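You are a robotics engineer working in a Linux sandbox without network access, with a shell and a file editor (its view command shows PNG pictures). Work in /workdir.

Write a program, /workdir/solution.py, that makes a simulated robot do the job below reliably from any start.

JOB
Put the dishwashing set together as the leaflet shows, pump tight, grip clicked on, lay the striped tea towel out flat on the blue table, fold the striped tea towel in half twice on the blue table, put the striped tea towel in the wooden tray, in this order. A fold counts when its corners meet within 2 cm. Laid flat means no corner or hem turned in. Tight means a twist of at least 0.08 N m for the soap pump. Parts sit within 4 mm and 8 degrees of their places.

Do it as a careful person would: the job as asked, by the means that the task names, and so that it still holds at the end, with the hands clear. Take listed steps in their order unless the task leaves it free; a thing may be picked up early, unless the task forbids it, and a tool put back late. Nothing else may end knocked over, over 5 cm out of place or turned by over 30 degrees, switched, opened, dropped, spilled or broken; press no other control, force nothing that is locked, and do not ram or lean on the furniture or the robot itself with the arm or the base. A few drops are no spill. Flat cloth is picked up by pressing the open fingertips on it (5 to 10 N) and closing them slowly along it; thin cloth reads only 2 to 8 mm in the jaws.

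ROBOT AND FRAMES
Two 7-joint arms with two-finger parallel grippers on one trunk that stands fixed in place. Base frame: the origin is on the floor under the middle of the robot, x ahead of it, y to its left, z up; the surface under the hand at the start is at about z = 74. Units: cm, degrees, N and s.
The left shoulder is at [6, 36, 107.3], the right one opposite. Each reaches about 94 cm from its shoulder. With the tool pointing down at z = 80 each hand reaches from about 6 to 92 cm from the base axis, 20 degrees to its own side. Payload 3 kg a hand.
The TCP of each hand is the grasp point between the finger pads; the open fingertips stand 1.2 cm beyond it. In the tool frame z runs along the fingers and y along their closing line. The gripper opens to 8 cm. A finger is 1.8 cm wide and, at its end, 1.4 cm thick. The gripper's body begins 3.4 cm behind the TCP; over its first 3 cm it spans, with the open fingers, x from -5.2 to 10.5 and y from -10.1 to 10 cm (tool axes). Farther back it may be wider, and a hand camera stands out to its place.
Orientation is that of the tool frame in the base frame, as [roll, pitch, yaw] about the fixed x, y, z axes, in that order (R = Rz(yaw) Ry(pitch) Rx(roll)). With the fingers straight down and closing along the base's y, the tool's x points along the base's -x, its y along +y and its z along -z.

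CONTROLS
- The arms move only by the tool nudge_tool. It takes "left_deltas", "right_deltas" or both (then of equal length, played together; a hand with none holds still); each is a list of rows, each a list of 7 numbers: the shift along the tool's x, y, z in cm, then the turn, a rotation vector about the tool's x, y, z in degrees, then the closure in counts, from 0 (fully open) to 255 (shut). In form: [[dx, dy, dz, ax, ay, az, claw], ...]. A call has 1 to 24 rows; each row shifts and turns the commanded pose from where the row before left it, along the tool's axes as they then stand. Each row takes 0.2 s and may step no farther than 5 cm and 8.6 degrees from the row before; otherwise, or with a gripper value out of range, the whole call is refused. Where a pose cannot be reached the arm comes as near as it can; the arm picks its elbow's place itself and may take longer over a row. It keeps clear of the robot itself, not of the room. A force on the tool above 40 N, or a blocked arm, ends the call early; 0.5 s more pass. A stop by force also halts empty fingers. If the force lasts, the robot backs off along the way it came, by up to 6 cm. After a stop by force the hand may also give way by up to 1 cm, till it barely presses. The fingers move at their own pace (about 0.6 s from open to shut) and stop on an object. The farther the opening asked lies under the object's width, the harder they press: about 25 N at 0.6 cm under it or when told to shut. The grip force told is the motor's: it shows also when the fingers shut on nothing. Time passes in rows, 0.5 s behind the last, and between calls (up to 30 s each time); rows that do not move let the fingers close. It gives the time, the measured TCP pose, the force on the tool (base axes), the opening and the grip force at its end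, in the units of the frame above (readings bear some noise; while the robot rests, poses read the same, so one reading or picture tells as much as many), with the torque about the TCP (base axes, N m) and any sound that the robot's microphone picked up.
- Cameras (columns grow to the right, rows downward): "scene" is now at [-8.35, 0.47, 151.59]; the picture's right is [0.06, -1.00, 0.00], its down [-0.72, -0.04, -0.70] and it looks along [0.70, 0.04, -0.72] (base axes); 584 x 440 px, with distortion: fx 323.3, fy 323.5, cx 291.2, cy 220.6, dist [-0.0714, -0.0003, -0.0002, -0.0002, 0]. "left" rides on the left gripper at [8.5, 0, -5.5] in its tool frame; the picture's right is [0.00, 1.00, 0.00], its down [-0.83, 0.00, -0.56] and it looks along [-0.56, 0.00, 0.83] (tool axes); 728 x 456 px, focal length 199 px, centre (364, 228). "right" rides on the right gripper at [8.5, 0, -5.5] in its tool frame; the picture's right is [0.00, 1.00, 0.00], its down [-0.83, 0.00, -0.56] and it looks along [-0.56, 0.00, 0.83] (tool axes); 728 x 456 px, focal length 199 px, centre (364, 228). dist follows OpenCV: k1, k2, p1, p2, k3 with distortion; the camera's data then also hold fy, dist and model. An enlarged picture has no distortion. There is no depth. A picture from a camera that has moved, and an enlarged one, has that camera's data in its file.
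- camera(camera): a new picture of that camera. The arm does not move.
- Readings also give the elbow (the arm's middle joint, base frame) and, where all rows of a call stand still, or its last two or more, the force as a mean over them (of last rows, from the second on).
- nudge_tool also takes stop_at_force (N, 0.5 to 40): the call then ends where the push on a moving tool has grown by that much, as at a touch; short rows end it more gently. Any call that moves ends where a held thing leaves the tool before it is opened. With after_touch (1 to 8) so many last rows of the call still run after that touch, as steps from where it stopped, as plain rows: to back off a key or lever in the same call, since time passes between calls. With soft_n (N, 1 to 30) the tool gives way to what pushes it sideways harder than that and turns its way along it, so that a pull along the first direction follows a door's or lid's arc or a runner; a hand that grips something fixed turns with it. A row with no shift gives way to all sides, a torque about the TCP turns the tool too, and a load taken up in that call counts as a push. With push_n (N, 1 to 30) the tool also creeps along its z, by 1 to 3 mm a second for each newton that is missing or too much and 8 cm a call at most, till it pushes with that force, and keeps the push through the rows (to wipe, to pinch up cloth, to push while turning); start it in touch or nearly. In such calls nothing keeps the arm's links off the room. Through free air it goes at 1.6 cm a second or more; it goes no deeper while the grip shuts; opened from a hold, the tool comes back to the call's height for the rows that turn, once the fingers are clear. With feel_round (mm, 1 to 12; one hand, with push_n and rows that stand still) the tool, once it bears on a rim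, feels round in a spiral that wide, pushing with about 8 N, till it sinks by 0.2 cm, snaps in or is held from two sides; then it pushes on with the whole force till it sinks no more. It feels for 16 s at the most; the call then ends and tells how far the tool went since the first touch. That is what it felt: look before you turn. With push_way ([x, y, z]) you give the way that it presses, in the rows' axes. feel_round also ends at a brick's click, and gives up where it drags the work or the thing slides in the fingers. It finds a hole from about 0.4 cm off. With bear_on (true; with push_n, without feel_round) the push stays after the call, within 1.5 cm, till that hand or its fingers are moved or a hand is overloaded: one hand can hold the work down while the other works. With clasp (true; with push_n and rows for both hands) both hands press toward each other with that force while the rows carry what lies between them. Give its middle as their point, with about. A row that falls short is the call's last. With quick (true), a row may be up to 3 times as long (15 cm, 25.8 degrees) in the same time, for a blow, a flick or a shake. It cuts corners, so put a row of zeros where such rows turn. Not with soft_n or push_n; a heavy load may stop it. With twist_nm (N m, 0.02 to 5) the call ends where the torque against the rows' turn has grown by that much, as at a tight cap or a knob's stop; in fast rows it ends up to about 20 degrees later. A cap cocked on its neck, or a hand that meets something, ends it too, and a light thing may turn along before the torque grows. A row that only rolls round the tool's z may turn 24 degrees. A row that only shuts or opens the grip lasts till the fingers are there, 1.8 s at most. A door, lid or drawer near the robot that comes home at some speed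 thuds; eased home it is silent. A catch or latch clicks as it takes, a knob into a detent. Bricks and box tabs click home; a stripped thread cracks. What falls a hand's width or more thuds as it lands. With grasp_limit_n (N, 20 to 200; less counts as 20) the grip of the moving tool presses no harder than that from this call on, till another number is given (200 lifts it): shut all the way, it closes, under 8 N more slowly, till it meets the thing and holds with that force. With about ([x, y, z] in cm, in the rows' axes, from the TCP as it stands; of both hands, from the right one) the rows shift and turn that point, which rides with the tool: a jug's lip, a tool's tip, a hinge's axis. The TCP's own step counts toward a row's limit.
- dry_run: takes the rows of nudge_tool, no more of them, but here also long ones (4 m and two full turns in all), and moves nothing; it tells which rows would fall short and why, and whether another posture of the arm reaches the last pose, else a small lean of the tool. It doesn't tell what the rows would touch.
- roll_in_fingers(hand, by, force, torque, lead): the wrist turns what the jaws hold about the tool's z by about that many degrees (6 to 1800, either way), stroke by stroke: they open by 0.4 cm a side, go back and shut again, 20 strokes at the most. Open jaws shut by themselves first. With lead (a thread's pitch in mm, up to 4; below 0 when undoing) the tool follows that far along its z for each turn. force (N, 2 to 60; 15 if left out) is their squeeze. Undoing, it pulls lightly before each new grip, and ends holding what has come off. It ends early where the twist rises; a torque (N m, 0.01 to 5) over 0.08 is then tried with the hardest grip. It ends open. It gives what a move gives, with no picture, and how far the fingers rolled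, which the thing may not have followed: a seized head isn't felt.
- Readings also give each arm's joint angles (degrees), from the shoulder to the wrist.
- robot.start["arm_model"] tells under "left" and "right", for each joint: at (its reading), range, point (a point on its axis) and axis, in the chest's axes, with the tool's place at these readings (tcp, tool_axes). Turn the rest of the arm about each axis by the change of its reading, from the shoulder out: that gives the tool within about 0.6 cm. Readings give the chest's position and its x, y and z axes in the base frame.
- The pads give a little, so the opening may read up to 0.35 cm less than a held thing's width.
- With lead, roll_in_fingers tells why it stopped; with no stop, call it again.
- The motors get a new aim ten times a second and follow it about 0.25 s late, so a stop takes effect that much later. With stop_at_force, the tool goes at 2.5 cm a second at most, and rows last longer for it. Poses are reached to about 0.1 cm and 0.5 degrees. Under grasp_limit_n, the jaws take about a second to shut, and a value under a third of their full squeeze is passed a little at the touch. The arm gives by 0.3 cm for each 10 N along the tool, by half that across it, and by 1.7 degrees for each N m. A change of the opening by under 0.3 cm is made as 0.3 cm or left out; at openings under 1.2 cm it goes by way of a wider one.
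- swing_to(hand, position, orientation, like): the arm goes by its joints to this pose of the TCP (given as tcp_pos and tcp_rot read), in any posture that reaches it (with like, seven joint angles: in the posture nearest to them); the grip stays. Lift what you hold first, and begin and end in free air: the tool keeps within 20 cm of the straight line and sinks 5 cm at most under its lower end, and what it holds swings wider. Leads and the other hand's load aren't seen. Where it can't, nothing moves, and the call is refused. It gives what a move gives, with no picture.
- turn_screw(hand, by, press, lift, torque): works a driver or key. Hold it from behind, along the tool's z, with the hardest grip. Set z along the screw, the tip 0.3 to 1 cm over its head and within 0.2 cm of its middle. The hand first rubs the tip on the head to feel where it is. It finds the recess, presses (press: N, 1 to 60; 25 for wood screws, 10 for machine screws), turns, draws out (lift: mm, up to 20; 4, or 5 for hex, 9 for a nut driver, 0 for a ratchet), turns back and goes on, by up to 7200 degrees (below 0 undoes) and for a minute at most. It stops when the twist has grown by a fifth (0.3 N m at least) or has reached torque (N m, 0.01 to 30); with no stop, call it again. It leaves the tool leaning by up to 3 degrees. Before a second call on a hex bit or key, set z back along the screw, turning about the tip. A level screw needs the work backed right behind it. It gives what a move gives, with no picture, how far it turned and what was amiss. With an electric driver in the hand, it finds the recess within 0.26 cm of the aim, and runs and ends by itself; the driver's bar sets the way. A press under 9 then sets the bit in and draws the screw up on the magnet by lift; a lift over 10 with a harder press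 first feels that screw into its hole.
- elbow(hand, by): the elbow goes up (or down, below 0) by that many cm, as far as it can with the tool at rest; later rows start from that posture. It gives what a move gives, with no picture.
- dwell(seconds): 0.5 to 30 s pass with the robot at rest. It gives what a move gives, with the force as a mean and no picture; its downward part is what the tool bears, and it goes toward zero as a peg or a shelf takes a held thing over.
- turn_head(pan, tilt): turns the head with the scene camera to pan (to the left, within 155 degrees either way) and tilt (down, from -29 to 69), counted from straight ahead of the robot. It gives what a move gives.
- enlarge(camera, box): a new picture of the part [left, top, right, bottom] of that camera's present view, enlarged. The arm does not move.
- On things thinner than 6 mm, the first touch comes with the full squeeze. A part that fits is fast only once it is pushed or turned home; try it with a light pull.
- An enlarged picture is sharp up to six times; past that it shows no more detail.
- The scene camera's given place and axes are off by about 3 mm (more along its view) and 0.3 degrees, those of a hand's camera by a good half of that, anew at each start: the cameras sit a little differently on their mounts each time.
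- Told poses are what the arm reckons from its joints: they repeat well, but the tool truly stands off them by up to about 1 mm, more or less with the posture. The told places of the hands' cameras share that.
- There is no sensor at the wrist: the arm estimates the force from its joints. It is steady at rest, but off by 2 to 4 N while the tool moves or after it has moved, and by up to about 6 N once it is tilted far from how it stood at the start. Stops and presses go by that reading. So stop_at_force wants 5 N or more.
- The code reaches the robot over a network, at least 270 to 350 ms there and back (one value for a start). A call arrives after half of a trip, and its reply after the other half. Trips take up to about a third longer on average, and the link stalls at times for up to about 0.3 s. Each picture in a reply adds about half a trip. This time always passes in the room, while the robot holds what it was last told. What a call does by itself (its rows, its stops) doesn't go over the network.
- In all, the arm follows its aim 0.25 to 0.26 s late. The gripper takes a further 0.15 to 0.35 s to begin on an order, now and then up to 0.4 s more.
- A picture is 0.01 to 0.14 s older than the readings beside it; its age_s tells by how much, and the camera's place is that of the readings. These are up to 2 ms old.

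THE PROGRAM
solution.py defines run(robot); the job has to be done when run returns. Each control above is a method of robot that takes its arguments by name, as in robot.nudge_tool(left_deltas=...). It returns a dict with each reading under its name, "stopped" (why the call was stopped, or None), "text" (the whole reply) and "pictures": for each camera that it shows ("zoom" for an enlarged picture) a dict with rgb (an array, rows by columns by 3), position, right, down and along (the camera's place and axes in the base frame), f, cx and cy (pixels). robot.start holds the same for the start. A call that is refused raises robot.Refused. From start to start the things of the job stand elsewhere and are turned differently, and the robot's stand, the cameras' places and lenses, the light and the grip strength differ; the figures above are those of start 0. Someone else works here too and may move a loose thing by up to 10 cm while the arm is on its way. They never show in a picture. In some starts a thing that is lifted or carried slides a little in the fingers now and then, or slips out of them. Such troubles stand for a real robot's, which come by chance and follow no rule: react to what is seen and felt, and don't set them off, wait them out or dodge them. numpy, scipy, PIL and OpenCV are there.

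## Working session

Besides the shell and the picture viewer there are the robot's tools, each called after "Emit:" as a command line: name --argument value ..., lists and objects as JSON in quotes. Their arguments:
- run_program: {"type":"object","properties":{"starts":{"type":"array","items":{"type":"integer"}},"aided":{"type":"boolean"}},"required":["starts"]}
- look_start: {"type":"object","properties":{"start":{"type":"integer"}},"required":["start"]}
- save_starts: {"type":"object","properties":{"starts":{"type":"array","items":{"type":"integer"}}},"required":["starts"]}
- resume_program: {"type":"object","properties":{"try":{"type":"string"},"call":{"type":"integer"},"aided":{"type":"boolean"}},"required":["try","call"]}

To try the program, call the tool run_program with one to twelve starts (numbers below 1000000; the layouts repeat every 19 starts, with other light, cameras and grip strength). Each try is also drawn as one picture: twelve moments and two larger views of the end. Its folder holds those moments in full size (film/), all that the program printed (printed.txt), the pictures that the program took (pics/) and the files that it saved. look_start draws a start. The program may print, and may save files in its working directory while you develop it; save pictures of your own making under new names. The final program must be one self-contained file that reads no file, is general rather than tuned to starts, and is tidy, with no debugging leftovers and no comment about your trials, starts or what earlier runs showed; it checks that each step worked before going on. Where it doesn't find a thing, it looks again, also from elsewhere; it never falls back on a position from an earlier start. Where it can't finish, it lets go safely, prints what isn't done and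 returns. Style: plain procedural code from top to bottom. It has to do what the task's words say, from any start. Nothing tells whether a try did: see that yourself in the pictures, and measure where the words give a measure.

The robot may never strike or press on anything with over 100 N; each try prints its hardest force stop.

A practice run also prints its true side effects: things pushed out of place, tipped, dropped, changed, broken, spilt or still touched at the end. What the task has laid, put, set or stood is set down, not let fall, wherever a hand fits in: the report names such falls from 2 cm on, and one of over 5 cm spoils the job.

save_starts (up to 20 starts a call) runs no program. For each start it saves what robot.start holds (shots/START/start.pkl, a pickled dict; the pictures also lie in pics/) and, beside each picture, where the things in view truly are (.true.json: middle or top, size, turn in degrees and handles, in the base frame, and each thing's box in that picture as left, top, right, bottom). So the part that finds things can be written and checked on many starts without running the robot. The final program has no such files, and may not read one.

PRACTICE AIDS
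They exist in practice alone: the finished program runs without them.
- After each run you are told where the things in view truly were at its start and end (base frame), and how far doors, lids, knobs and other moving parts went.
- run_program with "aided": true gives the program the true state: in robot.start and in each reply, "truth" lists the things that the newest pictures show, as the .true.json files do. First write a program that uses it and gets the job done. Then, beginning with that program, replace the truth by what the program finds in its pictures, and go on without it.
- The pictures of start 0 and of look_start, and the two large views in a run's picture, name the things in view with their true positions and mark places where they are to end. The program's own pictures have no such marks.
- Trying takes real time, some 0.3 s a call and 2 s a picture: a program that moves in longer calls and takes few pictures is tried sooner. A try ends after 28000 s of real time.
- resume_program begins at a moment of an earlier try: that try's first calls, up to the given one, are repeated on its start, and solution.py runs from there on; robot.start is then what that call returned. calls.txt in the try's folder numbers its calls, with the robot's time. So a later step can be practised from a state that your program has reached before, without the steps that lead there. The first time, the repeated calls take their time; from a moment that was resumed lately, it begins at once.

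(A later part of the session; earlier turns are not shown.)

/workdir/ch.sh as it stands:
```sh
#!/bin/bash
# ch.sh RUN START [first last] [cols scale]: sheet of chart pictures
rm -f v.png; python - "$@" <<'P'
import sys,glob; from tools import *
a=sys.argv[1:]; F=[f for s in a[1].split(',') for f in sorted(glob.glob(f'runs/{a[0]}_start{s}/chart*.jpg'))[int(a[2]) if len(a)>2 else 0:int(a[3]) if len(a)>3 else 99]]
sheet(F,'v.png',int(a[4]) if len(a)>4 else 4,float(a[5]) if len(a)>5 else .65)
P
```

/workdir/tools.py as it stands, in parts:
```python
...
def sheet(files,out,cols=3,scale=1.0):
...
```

```bash
cd /workdir && for s in 38 51 41; do echo == $s; awk '/>> fold_across/{f=1} />> open_out/{f=0} f' runs/066_start$s/log.txt | grep -v -E "trial|REAL|find|take|pressed" | cut -c1-215; done
```

```text
== 38
1100.4 >> fold_across
1137.3 pinch 0.26 0.26 [76.8 24.5 74.3] [45.0 24.1 74.1] [45.1 -16.2 74.1] [76.4 -15.7 75.4] open 0.9 top 76.0 D 51.59
1158.0 released ('left', 'right') {'wipe': (0, -4.5)} [77.9 7.3 74.2] [46.2 10.6 74.1] [45.9 9.9 74.1] [73.4 3.6 74.1] open 0.52 top 75.2 D 32.11
1172.2 chart #11 area 0.53 [77.9 7.3 74.2] [46.2 10.6 74.1] [45.9 9.9 74.1] [73.4 3.6 74.1] open 0.52 top 75.2 D 32.11
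1172.2 folded [23.5 32.4] [23.3 23.3 22.9 23.1 22.9 22.7 23.0 22.8 22.6 23.2 22.8 22.9] [32.2 32.0 31.8 32.0 32.0 32.0 31.8 31.8 32.0 32.2 32.0 32.2]
1172.2 >> fold_along
1172.2 middle [61.92 6.14] -0.31
1172.2 middle [59.89 -11.82] -0.32
1199.7 pinch 0.7 [77.7 5.9 74.1] [46.2 9.2 74.1] [45.9 8.7 74.1] [72.9 2.7 74.1] open 0.47 top 76.2 D 31.92
1211.5 ridge 0 5.38 0.7 z75.56 [77.1 4.5 74.2] [46.3 8.3 74.2] [46.0 7.7 74.1] [72.3 1.7 74.1] open 0.46 top 80.3 D 31.26
1216.0 ridge 1 2.94 0.7 z76.07 [75.9 5.3 74.2] [47.8 8.9 74.3] [47.3 8.4 74.1] [71.4 2.2 74.1] open 0.44 top 80.3 D 28.77
1217.9 ridge 2 0.48 0.7 z76.12 [75.5 5.8 74.1] [47.9 8.9 74.3] [47.4 8.5 74.1] [71.0 2.5 74.1] open 0.43 top 80.3 D 28.23
1220.8 layers 19.060043903783118 16 0.48 0.7 [60.1 9.1 75.9] [57.3 8.6 76.0] [57.4 8.6 75.6] [57.3 6.6 76.9] open 0.07 top 91.9 D 3.88
1222.5 layers 19.060043903783118 16 0.48 0.7 [60.9 9.4 75.7] [57.4 9.3 76.1] [57.6 9.3 75.7] [58.1 7.3 76.9] open 0.06 top 91.8 D 3.70
1226.2 layers -3.5 17 0.48 0.7 [36.5 25.6 76.8] [33.7 25.6 77.4] [33.7 25.5 76.9] [33.9 23.6 78.1] open 0.08 top 92.9 D 3.53
1228.1 layers -3.5 9 0.48 0.7 [37.4 25.7 68.8] [34.5 25.6 69.2] [34.7 25.6 68.7] [34.8 23.6 70.0] open 0.07 top 84.9 D 3.55
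1230.3 layers 8 3 0.48 0.7 [39.1 26.5 70.3] [36.9 26.1 71.2] [37.1 26.2 70.9] [37.6 24.1 71.6] open 0.19 top 78.9 D 3.11
1232.5 layers 21 2.5 0.48 0.7 [48.9 26.2 74.1] [48.2 25.8 76.0] [48.2 25.9 75.7] [49.3 24.1 75.4] open 0.23 top 78.4 D 2.50
1233.8 layers 24.2 1 0.51 0.7 [51.2 25.9 74.1] [50.6 25.6 76.0] [50.6 25.7 75.7] [51.8 23.9 75.4] open 0.25 top 76.9 D 2.46
1240.4 released ('left', 'right') {'wipe': (4.5, 0)} [51.2 25.9 74.1] [50.7 25.6 75.8] [50.6 25.6 75.6] [51.8 23.9 75.4] open 0.27 top 75.9 D 2.46
1240.4 >> see_tray
1259.8 chart #12 area 0.26 [51.2 25.9 74.1] [50.7 25.6 75.8] [50.6 25.6 75.6] [51.8 23.9 75.4] open 0.27 top 75.9 D 2.46
1259.8 flat [23.0 23.0 22.8 22.6 22.8 22.8 22.4 22.4 22.8 22.8 22.6 22.9] [16.0 16.3 16.3 16.5 16.3 16.3 16.3 16.3 16.3 16.3 16.3 16.3]
1259.8 folded [23.2 16.2] [23.2 23.1 23.0 22.6 22.8 22.8 22.4 22.4 22.8 22.8 22.6 22.8] [16.0 16.2 16.2 16.4 16.2 16.2 16.2 16.2 16.2 16.2 16.2 16.2]
1259.8 >> put_in_tray
1282.3 pinch 0.29 [51.2 25.8 74.1] [50.9 25.6 75.8] [50.7 25.6 75.6] [51.8 23.8 75.3] open 0.24 top 77.5 D 2.41
1304.4 released ('right',) {} [69.6 -22.3 74.6] [68.6 -22.5 75.3] [68.7 -22.0 74.9] [67.2 -24.0 74.9] open 0.23 top 78.0 D 2.96
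1304.4 >> see_tray
1311.7 chart #13 area 0.24 [69.6 -22.3 74.6] [68.6 -22.5 75.3] [68.7 -22.0 74.9] [67.2 -24.0 74.9] open 0.23 top 78.0 D 2.96
1311.7 folded [22.0 16.2] [21.5 21.4 21.4 21.5 21.4 20.9 20.8 20.8 20.5 20.4 20.1 20.2] [16.2 16.2 16.2 16.2 16.0 16.0 15.8 15.7 15.5 15.3 15.3 14.9]
== 51
 711.9 >> fold_across
 744.8 pinch 0.25 0.24 [48.1 23.8 74.1] [79.5 23.1 74.1] [78.1 -17.3 74.1] [46.8 -16.2 74.1] open 0.91 top 75.9 D 51.13
 760.0    ! nudge_tool stopped in row 14 (left hand): the force on the tool passed its limit at 45 N (the readings are from after the stop); the commande []
 760.0 SETBACK the towel slipped or was held fast: stopped in row 14 (left hand): the force on the tool passed its limit at 45 N (the readings are from after the stop); the commanded pose is now the measured one
 767.0 released ('left', 'right') {} [50.8 9.8 74.3] [82.1 7.6 74.1] [82.0 6.3 74.1] [50.8 9.3 74.1] open 0.5 top 76.0 D 31.40
 767.0 >> see_tray
 792.0 chart #4 area 0.51 [50.8 9.8 74.3] [82.1 7.6 74.1] [82.0 6.3 74.1] [50.8 9.3 74.1] open 0.5 top 76.0 D 31.40
 792.0 flat [22.5 22.3 22.8 22.5 22.5 22.7 22.4 22.7 22.7 22.5 22.7 22.5] [31.5 31.7 31.9 32.1 31.9 31.7 31.7 31.5 31.4 31.5 31.7 31.7]
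 792.0 folded [22.9 32.7] [22.2 22.2 22.9 22.5 22.4 22.6 22.5 22.7 22.9 22.4 22.6 22.7] [31.5 31.7 31.9 32.1 32.0 31.6 31.7 31.7 31.5 31.5 31.6 31.8]
 792.0 >> fold_along
 792.0 middle [65.68 6.31] 0.42
 792.0 middle [64.50 -11.16] 0.10
 810.5 pinch 0.3 [50.6 7.0 74.3] [81.8 4.9 74.1] [81.7 3.5 74.1] [50.7 6.7 74.1] open 0.45 top 77.0 D 31.30
 822.2 ridge 0 5.44 0.29 z75.45 [50.5 5.3 74.3] [81.3 4.3 74.1] [81.2 2.9 74.1] [50.6 5.0 74.1] open 0.43 top 80.7 D 30.82
 826.3 ridge 1 2.76 0.29 z75.85 [51.7 5.8 74.3] [80.1 5.0 74.1] [80.1 3.6 74.1] [51.8 5.6 74.1] open 0.41 top 80.7 D 28.49
 828.0 ridge 2 0.42 0.29 z75.86 [52.1 6.2 74.3] [79.7 5.4 74.1] [79.6 4.0 74.1] [52.0 5.8 74.1] open 0.4 top 80.7 D 27.70
 830.9 layers 20.045650784569986 16 0.42 0.29 [63.2 6.0 76.3] [67.6 8.0 77.2] [67.0 6.6 76.2] [63.7 5.4 75.8] open 0.08 top 92.3 D 4.92
 832.5 layers 20.045650784569986 16 0.42 0.29 [64.2 6.7 76.3] [66.7 8.8 77.0] [66.1 7.5 76.0] [64.7 6.0 75.9] open 0.08 top 92.1 D 3.61
 836.3 layers -3.5 17 0.42 0.29 [39.7 21.5 77.2] [42.7 23.5 78.0] [42.1 22.3 76.9] [40.4 20.8 76.8] open 0.08 top 93.1 D 3.74
 838.1 layers -3.5 9 0.42 0.29 [40.1 21.5 69.3] [43.6 23.4 70.1] [42.9 22.3 69.1] [41.1 20.8 68.8] open 0.08 top 85.2 D 4.06
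 840.3 layers 8 3 0.43 0.3 [41.8 22.3 70.1] [43.3 24.1 70.9] [43.4 22.9 70.1] [42.3 21.5 69.9] open 0.19 top 79.2 D 2.96
 842.5 layers 21 2.5 0.43 0.3 [52.3 22.1 74.6] [54.4 23.8 74.2] [53.2 22.6 74.3] [52.6 21.4 74.5] open 0.23 top 78.8 D 3.01
 843.8 layers 24.2 1 0.43 0.3 [54.8 21.6 74.6] [57.1 23.3 74.2] [55.8 22.2 74.2] [55.1 20.9 74.4] open 0.23 top 77.4 D 3.13
 850.5 released ('left', 'right') {'wipe': (4.5, 0)} [56.5 20.7 74.5] [57.7 22.1 74.2] [56.5 20.8 74.2] [56.2 19.7 74.4] open 0.26 top 77.2 D 2.84
 850.5 >> see_tray
 874.7 chart #5 area 0.26 [56.5 20.7 74.5] [57.7 22.1 74.2] [56.5 20.8 74.2] [56.2 19.7 74.4] open 0.26 top 77.2 D 2.84
 874.7 folded [23.5 16.7] [23.1 23.2 23.3 23.4 23.3 22.8 22.8 22.7 22.5 22.4 22.4 22.3] [15.2 15.8 16.2 16.2 16.4 16.4 16.4 16.4 16.3 16.7 16.8 16.2]
 874.7 >> put_in_tray
 898.4 pinch 0.24 [56.5 20.7 74.5] [57.7 22.1 74.2] [56.5 20.8 74.2] [56.2 19.7 74.5] open 0.24 top 78.5 D 2.85
 918.8 released ('right',) {} [72.9 -23.3 75.1] [75.1 -23.6 74.7] [73.1 -22.7 74.7] [71.6 -22.9 74.9] open 0.26 top 79.4 D 3.57
 918.8 >> see_tray
 925.7 chart #6 area 0.25 [72.9 -23.3 75.1] [75.1 -23.6 74.7] [73.1 -22.7 74.7] [71.6 -22.9 74.9] open 0.26 top 79.4 D 3.57
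 925.7 folded [24.7 16.1] [22.1 22.2 22.6 22.4 23.0 23.5 23.6 24.0 24.0 24.3 24.2 24.9] [15.9 16.2 16.0 15.7 15.8 15.6 15.1 15.0 14.5 13.9 13.8 12.7]
== 41
 959.3 >> fold_across
 994.0 pinch 0.26 0.22 [49.0 12.8 74.1] [80.4 13.5 74.5] [80.9 -27.1 74.5] [49.0 -27.5 74.1] open 0.9 top 76.0 D 51.64
1018.0 released ('right', 'left') {'wipe': (0, -4.5)} [48.5 9.6 74.2] [79.9 9.9 74.7] [80.4 9.3 74.1] [48.5 9.8 74.1] open 0.5 top 75.7 D 31.90
1032.8 chart #6 area 0.53 [48.5 9.6 74.2] [79.9 9.9 74.7] [80.4 9.3 74.1] [48.5 9.8 74.1] open 0.5 top 75.7 D 31.90
1032.8 flat [23.0 22.8 23.2 22.8 22.8 23.2 23.0 23.2 23.2 22.8 23.2 22.8] [32.2 32.0 32.0 32.0 31.8 31.8 31.8 31.8 31.6 31.6 31.6 31.8]
1032.8 folded [23.2 32.4] [23.0 22.8 23.2 22.8 23.0 23.2 23.0 23.2 23.2 22.8 23.2 22.8] [32.2 32.0 32.0 32.0 31.8 31.8 31.8 31.8 31.6 31.6 31.6 32.0]
1032.8 >> fold_along
1032.8 middle [64.17 7.08] -0.13
1032.8 middle [64.17 -10.72] -0.05
1056.8 pinch 0.81 [48.6 8.1 74.3] [79.8 8.6 74.7] [80.3 8.0 74.1] [48.7 8.3 74.1] open 0.47 top 76.4 D 31.70
1068.6 ridge 0 5.44 0.59 z75.59 [48.9 7.5 74.3] [79.5 7.4 74.7] [80.0 6.9 74.1] [48.8 7.7 74.1] open 0.45 top 80.5 D 31.21
1072.4 ridge 1 2.85 0.59 z75.91 [49.9 7.9 74.4] [78.4 7.9 74.6] [79.5 7.1 74.1] [49.2 7.8 74.1] open 0.44 top 80.5 D 30.31
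1074.5 ridge 2 0.26 0.59 z75.95 [50.1 8.1 74.4] [77.6 8.3 74.7] [79.4 7.1 74.1] [49.2 7.8 74.1] open 0.44 top 80.5 D 30.21
1078.5 SETBACK the fingers did not get both layers of the towel
1083.7 released ('right', 'left') {} [48.8 7.3 74.3] [78.6 7.8 74.6] [80.0 6.7 74.1] [48.5 7.4 74.1] open 0.46 top 78.1 D 31.51
1083.7 >> see_tray
1103.5 chart #7 area 0.45 [48.8 7.3 74.3] [78.6 7.8 74.6] [80.0 6.7 74.1] [48.5 7.4 74.1] open 0.46 top 78.1 D 31.51
1103.5 folded [24.0 31.0] [11.4 23.0 23.0 23.2 23.2 22.8 22.4 22.8 22.6 22.8 23.4 14.4] [29.6 30.8 30.0 29.4 28.8 28.2 27.4 26.6 26.2 25.6 24.8 24.4]
1103.5 folded [24.0 31.0] [11.4 23.0 23.0 23.2 23.2 22.8 22.4 22.8 22.6 22.8 23.4 14.4] [29.6 30.8 30.0 29.4 28.8 28.2 27.4 26.6 26.2 25.6 24.8 24.4]
1561.0 >> fold_across
1598.7 pinch 0.26 0.26 [48.4 14.4 74.2] [79.6 11.2 74.1] [75.8 -29.1 74.5] [44.7 -25.5 74.8] open 0.91 top 76.0 D 51.41
1606.5    ! nudge_tool  ['left hand out of reach, approached as far as the arm can: row 8 (row 8: the arm would meet the other arm; short by 1.0 cm and 0.0 degrees)']
1606.5   miss fold_across [9.7 9.6]
1620.1 released ('right', 'left') {'wipe': (0, -4.5)} [48.5 5.9 74.1] [79.2 4.1 74.1] [80.4 3.2 74.1] [49.2 5.5 74.1] open 0.45 top 76.2 D 32.01
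1634.6 chart #18 area 0.47 [48.5 5.9 74.1] [79.2 4.1 74.1] [80.4 3.2 74.1] [49.2 5.5 74.1] open 0.45 top 76.2 D 32.01
1634.6 flat [19.4 19.6 20.0 20.0 20.4 20.8 20.6 21.0 21.2 20.8 20.8 20.6] [32.2 32.3 32.0 32.2 32.7 32.9 32.7 32.2 32.0 31.8 31.8 32.0]
1634.6 folded [21.3 32.7] [19.4 19.6 20.0 20.0 20.4 20.8 20.6 21.0 21.2 20.8 21.0 20.8] [32.6 32.4 32.2 32.0 32.2 32.8 32.6 32.2 32.0 31.8 31.8 32.0]
1634.6 >> fold_along
1634.6 middle [64.09 5.04] -0.19
1634.6 middle [63.98 -10.83] -0.15
1662.2 pinch 0.74 [48.7 4.6 74.1] [79.5 4.0 74.1] [80.2 3.3 74.1] [49.4 4.5 74.1] open 0.44 top 76.6 D 31.53
1674.3 ridge 0 5.37 0.7 z75.57 [48.7 4.6 74.1] [79.1 2.9 74.1] [79.9 2.4 74.1] [49.4 4.5 74.1] open 0.43 top 80.3 D 31.28
1679.2 ridge 1 2.74 0.7 z75.82 [49.7 5.2 74.1] [78.6 3.0 74.1] [79.6 2.5 74.1] [50.4 5.1 74.1] open 0.42 top 80.4 D 30.02
1682.1 ridge 2 0.22 0.7 z75.85 [50.0 5.4 74.1] [77.3 3.6 74.1] [79.0 2.8 74.1] [50.6 5.2 74.1] open 0.4 top 80.4 D 29.12
1699.6 SETBACK the fingers did not get both layers of the towel
1704.7 released ('right', 'left') {} [49.7 5.2 74.1] [77.6 3.4 74.1] [79.1 2.7 74.1] [50.3 5.0 74.1] open 0.41 top 78.5 D 29.51
1704.7 >> see_tray
1725.2 chart #19 area 0.41 [49.7 5.2 74.1] [77.6 3.4 74.1] [79.1 2.7 74.1] [50.3 5.0 74.1] open 0.41 top 78.5 D 29.51
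1725.2 folded [22.5 29.7] [19.9 20.6 20.5 20.6 20.4 20.9 20.6 20.4 20.3 20.6 20.7 16.0] [23.4 28.9 29.5 29.1 28.7 28.3 28.1 27.5 27.1 26.5 25.7 25.5]
1725.2 folded [22.5 29.7] [19.9 20.6 20.5 20.6 20.4 20.9 20.6 20.4 20.3 20.6 20.7 16.0] [23.4 28.9 29.5 29.1 28.7 28.3 28.1 27.5 27.1 26.5 25.7 25.5]
```

```bash
cd /workdir && ./ch.sh 066 38 4 14 4 .62
```

```text
(no output)
```

View /workdir/v.png

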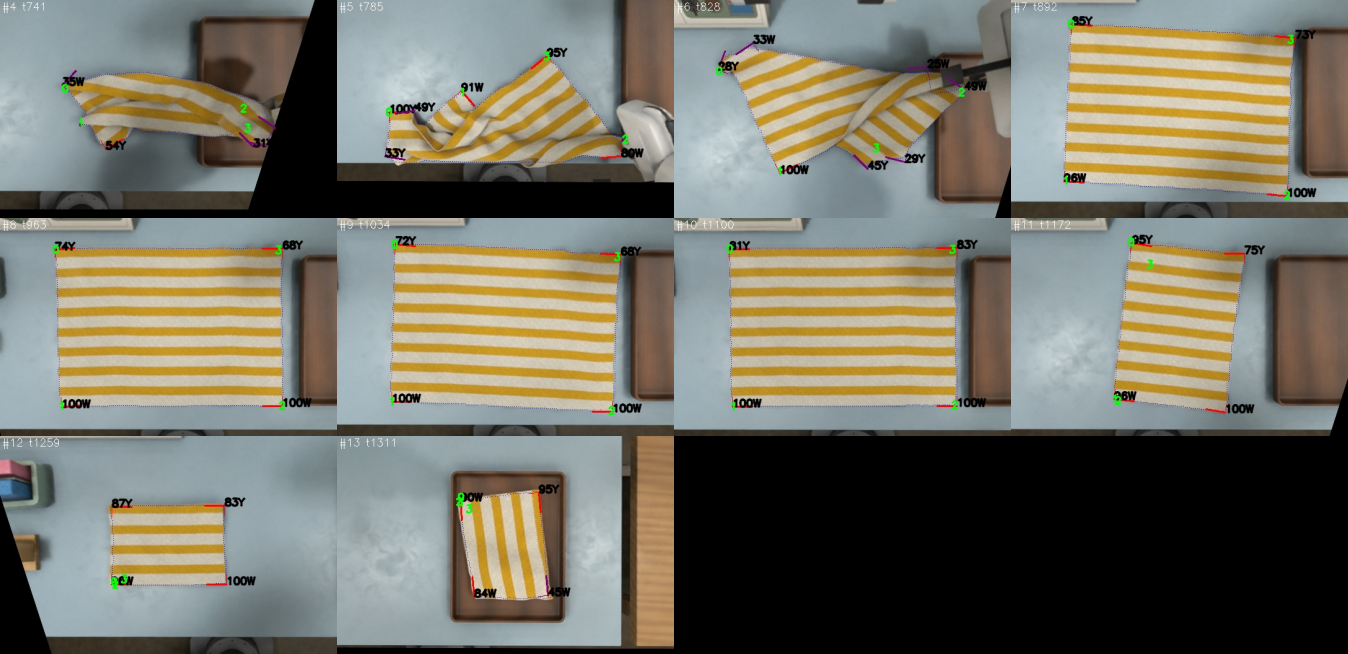

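```bash
cd /workdir && awk '$1>845 && $1<1102' runs/066_start38/log.txt | grep -E "span|released|chart|flat|pinch" | cut -c1-200; echo; awk '$1>985 && $1<1200' runs/066_start47/log.txt | grep -E "span|released|chart|flat|pinch|!" | cut -c1-200; echo; awk '$1>800 && $1<1135' runs/066_start50/log.txt | grep -v -E "REAL|trial" | cut -c1-200
```

```text
 851.8 span 43.1 [1.5, -3.5, 1.9] [-0.2, 4.0, -0.2] [56.8 25.6 86.2] [54.7 25.6 110.8] [57.6 -19.3 110.0] [58.2 -17.0 88.9] open 0.1 top 113.8 D 50.82
 866.8 released ('left', 'right') {} [64.0 25.5 74.3] [40.2 25.5 66.9] [38.4 -17.7 64.3] [60.8 -19.0 75.5] open 0.76 top 75.5 D 51.20
 892.0 chart #7 area 1.04 [76.0 25.4 74.3] [44.4 26.3 74.1] [41.5 -18.1 74.2] [72.8 -18.9 75.5] open 1.0 top 75.5 D 55.52
 909.1 pinch 0.26 0.26 [75.7 25.8 74.2] [49.1 25.9 74.1] [46.3 -18.3 74.1] [72.3 -18.9 75.5] open 0.88 top 76.0 D 53.00
 917.9 span 42.8 [0.1, -2.4, 2.1] [0.5, 3.1, -0.5] [56.1 26.7 86.2] [55.5 26.1 110.1] [55.4 -19.2 110.2] [58.8 -17.2 87.3] open 0.08 top 113.6 D 51.80
 933.7 released ('left', 'right') {} [64.4 27.8 74.3] [39.6 26.1 67.6] [38.3 -17.8 67.9] [64.3 -17.1 75.3] open 0.83 top 75.3 D 52.93
 963.8 chart #8 area 1.04 [76.4 27.8 74.3] [44.8 26.6 74.1] [44.8 -17.8 74.1] [76.2 -17.1 75.3] open 1.0 top 75.3 D 55.48
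 980.2 pinch 0.26 0.22 [76.2 27.3 74.3] [49.6 27.0 74.1] [49.9 -17.8 74.1] [73.6 -17.3 75.3] open 0.86 top 76.1 D 52.21
 988.9 span 42.7 [-0.3, -1.7, 0.0] [0.9, 5.2, 0.2] [55.7 25.3 86.3] [55.6 26.1 110.1] [57.1 -19.4 110.8] [59.0 -18.3 89.3] open 0.08 top 113.9 D 50.99
1003.5 released ('left', 'right') {} [64.4 26.3 74.3] [39.7 26.4 67.6] [38.8 -17.1 65.9] [62.0 -18.6 75.3] open 0.79 top 75.3 D 51.08
1034.5 chart #9 area 1.04 [76.5 26.3 74.3] [44.8 26.9 74.1] [43.0 -17.4 74.1] [73.9 -18.5 75.3] open 1.0 top 75.3 D 55.06
1051.1 pinch 0.26 0.26 [76.1 26.6 74.3] [49.6 26.9 74.1] [47.7 -17.4 74.1] [73.6 -18.5 75.3] open 0.89 top 76.0 D 52.37
1060.0 span 43.0 [-0.4, -2.3, 0.4] [0.0, 4.8, -0.7] [56.7 26.1 86.2] [55.7 26.2 110.0] [55.5 -19.5 110.2] [57.9 -18.3 87.1] open 0.07 top 113.7 D 51.54
1073.5 released ('left', 'right') {} [64.6 27.0 74.3] [39.8 25.8 67.8] [38.7 -18.2 68.0] [64.4 -18.1 75.3] open 0.82 top 75.3 D 52.47
1100.4 chart #10 area 1.05 [76.6 26.9 74.3] [44.8 26.2 74.1] [45.1 -18.5 74.1] [76.4 -18.0 75.4] open 1.0 top 75.4 D 55.26
1100.4 flat [46.1 46.1 45.4 45.6 45.9 45.4 45.6 45.4 45.4 45.9 45.4 45.4] [32.0 32.0 32.0 32.0 32.0 32.0 32.0 32.0 32.2 31.8 32.0 32.0]

 988.5 span 43.2 [-1.8, -5.5, -1.4] [0.2, 6.2, -1.6] [56.5 -48.4 86.4] [55.1 -49.7 110.3] [55.8 -3.9 110.2] [56.3 -3.8 86.3] open 0.07 top 113.8 D 51.81
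1001.6 released ('left', 'right') {} [64.3 -48.1 75.2] [37.9 -48.1 67.9] [39.1 -4.2 67.7] [64.1 -2.9 74.2] open 0.83 top 75.2 D 52.62
1027.0 chart #9 area 1.01 [76.3 -48.2 75.2] [44.8 -48.3 74.6] [44.9 -3.9 74.1] [76.0 -3.0 74.3] open 1.0 top 75.2 D 55.01
1027.0 flat [25.8 26.6 34.1 34.1 34.1 34.1 34.1 34.1 34.1 34.1 32.6 31.0] [31.8 32.2 32.4 32.9 33.2 33.4 33.9 34.6 35.1 35.8 36.0 33.9]
1044.2 pinch 0.17 0.27 [76.3 -48.2 75.2] [49.6 -48.4 74.1] [49.8 -4.1 74.1] [76.1 -2.9 74.2] open 0.87 top 75.8 D 52.65
1053.5 span 44.1 [-1.2, -5.4, 0.4] [-1.0, 6.3, -1.3] [56.8 -48.9 85.7] [52.1 -47.5 111.9] [54.5 -5.5 109.8] [57.7 -5.4 86.5] open 0.12 top 112.9 D 49.70
1068.3 released ('left', 'right') {} [64.5 -48.4 75.2] [38.6 -47.8 67.7] [38.5 -3.8 68.2] [62.4 -3.5 74.1] open 0.82 top 76.0 D 52.10
1096.5 chart #10 area 1.01 [76.5 -48.3 75.2] [45.1 -48.3 74.2] [45.1 -3.2 74.2] [76.2 -3.3 74.3] open 1.0 top 75.2 D 54.96
1096.5 flat [26.0 26.4 34.1 34.1 34.1 34.1 34.1 34.1 34.1 34.1 32.9 31.2] [31.8 32.1 32.3 32.6 33.1 33.3 33.7 34.1 34.6 35.1 35.9 34.0]
1113.1 pinch 0.4 0.47 [76.2 -48.4 75.2] [49.7 -48.4 74.1] [50.0 -3.4 74.0] [75.7 -2.9 74.2] open 0.89 top 76.1 D 52.40
1122.4 span 43.3 [-2.2, -4.8, -1.4] [0.3, 4.6, -1.5] [57.3 -49.6 86.5] [55.0 -50.0 110.1] [55.1 -4.1 110.3] [56.6 -4.7 86.4] open 0.07 top 113.8 D 51.40
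1137.1 released ('left', 'right') {} [63.9 -48.8 75.3] [38.2 -48.6 67.1] [39.2 -4.4 66.4] [63.5 -3.5 74.2] open 0.83 top 75.3 D 52.20
1163.0 chart #11 area 1.02 [75.9 -48.8 75.2] [44.4 -48.9 74.6] [44.1 -4.1 74.3] [75.4 -3.5 74.2] open 1.0 top 75.2 D 54.98
1163.0 flat [45.6 46.0 46.2 45.8 45.8 46.0 45.8 46.0 46.0 45.8 38.2 36.0] [33.6 36.6 35.9 35.1 34.5 33.9 33.5 33.1 32.6 32.3 32.1 31.9]
1184.7 pinch 0.29 0.17 [75.5 -49.2 75.2] [49.2 -49.0 74.1] [48.9 -4.2 74.1] [75.2 -3.7 74.2] open 0.88 top 76.0 D 52.29
1193.4 span 43.9 [-1.3, -3.6, -1.3] [-0.1, 1.9, -1.1] [56.7 -49.7 86.8] [53.6 -45.0 109.0] [55.4 -3.9 110.2] [57.1 -4.8 86.6] open 0.08 top 113.6 D 51.45

 801.0 pressed l z75.43 F7.9
 803.4 pinch 0.35 [43.6 -8.3 74.1] [59.8 -1.4 74.1] [43.2 -33.4 74.1] [57.2 -49.5 76.9] open 0.48 top 80.6 D 48.25
 813.6 span 43.1 [-3.9, -2.9, -0.1] [0.4, 3.0, -0.9] [44.0 5.2 110.6] [47.5 5.7 88.6] [45.1 -38.2 86.1] [45.2 -40.0 110.1] open 0.09 top 113.8 D 50.56
 814.8 >> spread
 828.6 released ('left', 'right') {} [28.3 4.4 66.6] [48.9 6.0 74.1] [49.3 -39.2 74.1] [29.3 -39.0 66.3] open 0.72 top 74.9 D 49.70
 842.3 pressed l z75.44 F5.7 r z75.43 F5.5
 856.1 chart #4 area 0.97 [33.9 5.2 74.6] [61.0 6.0 74.1] [61.3 -39.1 74.1] [33.9 -39.2 74.1] open 0.94 top 75.4 D 52.70
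 856.1 take left [38.3 4.5 75.3 -90.0 -0.0 -0.0] 2.5 5.0
 856.1 take right [38.5 -38.3 75.3 90.0 -0.0 -0.0] -2.5 5.0
 869.9    ! nudge_tool stopped in row 4 (right hand): the force on the tool passed its limit at 40 N (the readings are from after the stop); the commande []
 871.5    ! nudge_tool stopped in row 4 (right hand): the force on the tool passed its limit at 40 N (the readings are from after the stop); the commande []
 873.2    ! nudge_tool stopped in row 4 (right hand): the force on the tool passed its limit at 40 N (the readings are from after the stop); the commande []
 873.2 pressed l z75.44 F2.1 r z75.43 F2.6
 874.7    ! nudge_tool stopped in row 4 (right hand): the force on the tool passed its limit at 40 N (the readings are from after the stop); the commande []
 876.8    ! nudge_tool stopped in row 1 (right hand): the force on the tool passed its limit at 40 N (the readings are from after the stop); the commande []
 876.8 pinch 0.17 0.0 [35.7 5.7 74.1] [60.1 6.5 74.1] [60.8 -39.2 74.1] [33.5 -38.0 74.2] open 0.91 top 76.1 D 51.84
 879.9 take right [38.5 -38.3 75.3 90.0 -0.0 -0.0] -2.5 5.0
 886.3    ! nudge_tool stopped in row 3 (right hand): the force on the tool passed its limit at 40 N (the readings are from after the stop); the commande []
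 887.7    ! nudge_tool stopped in row 4 (right hand): the force on the tool passed its limit at 40 N (the readings are from after the stop); the commande []
 889.2    ! nudge_tool stopped in row 4 (right hand): the force on the tool passed its limit at 40 N (the readings are from after the stop); the commande []
 889.2 pressed r z75.42 F7.1
 890.7    ! nudge_tool stopped in row 4 (right hand): the force on the tool passed its limit at 40 N (the readings are from after the stop); the commande []
 892.6    ! nudge_tool stopped in row 1 (right hand): the force on the tool passed its limit at 40 N (the readings are from after the stop); the commande []
 892.6 pinch 0.25 [35.7 5.7 74.1] [60.1 5.9 74.1] [58.8 -39.8 74.1] [35.6 -38.3 74.2] open 0.87 top 76.0 D 51.03
 901.7 span 43.5 [-0.4, -3.9, 1.0] [0.3, 5.3, -1.4] [45.4 6.6 108.4] [46.0 5.8 88.6] [44.2 -39.4 88.4] [45.1 -38.6 108.3] open 0.07 top 113.8 D 50.17
 902.7 >> spread
 915.3 released ('left', 'right') {} [29.4 6.2 66.4] [49.3 5.8 74.1] [46.6 -39.7 74.1] [29.1 -36.6 63.9] open 0.7 top 74.7 D 49.62
 929.2 pressed l z75.46 F5.8 r z75.46 F13.1
 942.9 chart #5 area 0.98 [34.0 6.6 74.2] [61.2 5.7 74.1] [58.6 -39.7 74.1] [31.4 -37.2 74.2] open 0.94 top 75.0 D 52.43
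 942.9 take left [38.3 5.7 75.3 -90.0 -0.0 -0.0] 2.5 5.0
 942.9 take right [36.0 -36.2 75.3 85.0 15.0 -0.0] -2.5 5.0
 957.2    ! nudge_tool stopped in row 3 (right hand): the force on the tool passed its limit at 40 N (the readings are from after the stop); the commande []
 959.5    ! nudge_tool stopped in row 4 (right hand): the force on the tool passed its limit at 40 N (the readings are from after the stop); the commande []
 961.2    ! nudge_tool stopped in row 4 (right hand): the force on the tool passed its limit at 40 N (the readings are from after the stop); the commande []
 961.2 pressed l z75.46 F0.7 r z75.62 F-1.4
 962.9    ! nudge_tool stopped in row 4 (right hand): the force on the tool passed its limit at 40 N (the readings are from after the stop); the commande []
 964.8    ! nudge_tool stopped in row 1 (right hand): the force on the tool passed its limit at 40 N (the readings are from after the stop); the commande []
 964.8 pinch 0.47 0.0 [37.4 7.2 74.1] [60.6 6.1 74.1] [58.5 -39.5 74.1] [32.0 -37.1 74.2] open 0.91 top 75.9 D 51.81
 967.8 take right [36.0 -36.2 75.3 85.0 15.0 -0.0] -2.5 5.0
 974.5    ! nudge_tool stopped in row 4 (right hand): the force on the tool passed its limit at 40 N (the readings are from after the stop); the commande []
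 976.3    ! nudge_tool stopped in row 4 (right hand): the force on the tool passed its limit at 40 N (the readings are from after the stop); the commande []
 977.9    ! nudge_tool stopped in row 4 (right hand): the force on the tool passed its limit at 40 N (the readings are from after the stop); the commande []
 977.9 pressed r z75.66 F-0.5
 979.2    ! nudge_tool stopped in row 3 (right hand): the force on the tool passed its limit at 40 N (the readings are from after the stop); the commande []
 981.4 pinch 0.28 [37.6 7.3 74.1] [60.5 5.3 74.1] [56.1 -40.2 74.1] [32.5 -35.9 75.0] open 0.86 top 75.8 D 50.98
 991.1 span 43.6 [-0.7, -2.8, 0.8] [0.2, 3.2, -1.2] [43.9 5.8 111.5] [45.4 5.6 88.6] [44.0 -39.5 88.1] [45.3 -38.6 107.1] open 0.09 top 113.4 D 50.99
 992.1 >> spread
1006.1 released ('left', 'right') {} [28.4 5.6 66.7] [49.7 5.5 74.1] [47.6 -40.0 74.1] [29.2 -37.4 64.4] open 0.71 top 74.7 D 50.03
1019.8 pressed l z75.44 F5.9 r z75.48 F6.0
1031.9 chart #6 area 0.98 [34.4 5.9 74.9] [61.6 5.4 74.1] [59.6 -40.0 74.1] [32.1 -38.3 74.2] open 0.94 top 75.0 D 52.73
1031.9 take left [38.7 5.3 75.3 -90.0 -0.0 -0.0] 2.5 5.0
1031.9 take right [36.9 -37.3 75.3 90.0 -0.0 -0.0] -2.5 5.0
1045.4    ! nudge_tool stopped in row 3 (right hand): the force on the tool passed its limit at 40 N (the readings are from after the stop); the commande []
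1047.3    ! nudge_tool stopped in row 4 (right hand): the force on the tool passed its limit at 40 N (the readings are from after the stop); the commande []
1048.8    ! nudge_tool stopped in row 4 (right hand): the force on the tool passed its limit at 40 N (the readings are from after the stop); the commande []
1048.8 pressed l z75.42 F7.2 r z75.42 F4.5
1050.2    ! nudge_tool stopped in row 3 (right hand): the force on the tool passed its limit at 40 N (the readings are from after the stop); the commande []
1051.8    ! nudge_tool stopped in row 1 (right hand): the force on the tool passed its limit at 40 N (the readings are from after the stop); the commande []
1051.8 pinch 0.3 0.0 [37.6 6.9 74.1] [60.6 5.9 74.1] [58.8 -39.6 74.1] [31.6 -37.3 74.1] open 0.91 top 75.9 D 52.03
1054.9 take right [36.9 -37.3 75.3 90.0 -0.0 -0.0] -2.5 5.0
1061.4    ! nudge_tool stopped in row 3 (right hand): the force on the tool passed its limit at 40 N (the readings are from after the stop); the commande []
1062.8    ! nudge_tool stopped in row 3 (right hand): the force on the tool passed its limit at 40 N (the readings are from after the stop); the commande []
1064.4    ! nudge_tool stopped in row 4 (right hand): the force on the tool passed its limit at 40 N (the readings are from after the stop); the commande []
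1064.4 pressed r z75.44 F-0.2
1065.9    ! nudge_tool stopped in row 4 (right hand): the force on the tool passed its limit at 40 N (the readings are from after the stop); the commande []
1067.2    ! nudge_tool stopped in row 1 (right hand): the force on the tool passed its limit at 40 N (the readings are from after the stop); the commande []
1067.2 pinch 0.57 [37.7 7.2 74.1] [60.7 5.4 74.1] [56.6 -40.1 74.1] [29.5 -36.5 74.1] open 0.91 top 75.7 D 52.24
1068.7 SETBACK the towel slipped or was held fast: None
1073.4 released ('left', 'right') {} [36.1 7.6 75.2] [60.2 5.4 74.1] [56.6 -40.1 74.1] [29.6 -36.6 74.1] open 0.91 top 76.0 D 51.96
1073.4 >> see_tray
1087.0 find tray 0.84 e[-0.08 -0.20 0.00]
1101.6 chart #7 area 0.95 [36.1 7.6 75.2] [60.2 5.4 74.1] [56.6 -40.1 74.1] [29.6 -36.6 74.1] open 0.91 top 76.0 D 51.96
1101.6 take left [57.9 4.7 75.3 -90.0 -0.0 -0.0] -2.5 5.0
1101.6 take right [54.6 -38.7 75.3 85.0 -0.0 -0.0] 2.5 5.0
1115.7 pressed l z75.44 F8.4 r z75.47 F7.9
1118.6 pinch 0.3 0.3 [35.4 7.8 74.8] [55.9 5.3 74.0] [52.3 -39.6 74.0] [29.8 -36.9 74.1] open 0.8 top 76.2 D 50.33
1127.8    ! nudge_tool stopped in row 3 (left hand): the held thing left the tool; the commanded pose is now the measured one []
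1127.8 SETBACK the towel slipped or was held fast: stopped in row 3 (left hand): the held thing left the tool; the commanded pose is now the measured one
1132.8 released ('left', 'right') {} [40.3 -31.9 74.8] [44.6 -35.7 75.1] [48.4 -41.1 80.5] [43.1 -46.7 74.6] open 0.17 top 82.7 D 15.06
1132.8 >> see_tray
```

```bash
cd /workdir; grep -n -E "^ *(5[0-9][0-9])" runs/066_start50/calls.txt | awk -F'[ :]+' '{print}' | head -0; head -3 runs/066_start50/calls.txt; awk '{for(i=1;i<=NF;i++) if($i ~ /^8(6[4-9]|7[0-7])\.[0-9]/){print substr($0,1,220); break}}' runs/066_start50/calls.txt
```

```text
1 5.5 s nudge_tool
2 5.8 s enlarge
3 11.1 s nudge_tool
398 865.3 s nudge_tool
399 866.7 s nudge_tool
400 868.3 s nudge_tool
401 869.9 s nudge_tool
402 871.5 s nudge_tool
403 873.2 s nudge_tool
404 874.7 s nudge_tool
405 876.8 s nudge_tool
```

```bash
cd /workdir && python - <<'P'
import sys,glob; from tools import *
F=sorted(glob.glob('runs/066_start50/chart*.jpg'))[3:8]+sorted(glob.glob('runs/066_start47/chart*.jpg'))[9:12]+sorted(glob.glob('runs/066_start51/chart*.jpg'))[3:7]+[f'runs/066_start41/chart{k:02d}.jpg' for k in (5,6,7,18)]
sheet(F,'v.png',4,.62)
P
```

```text
(no output)
```

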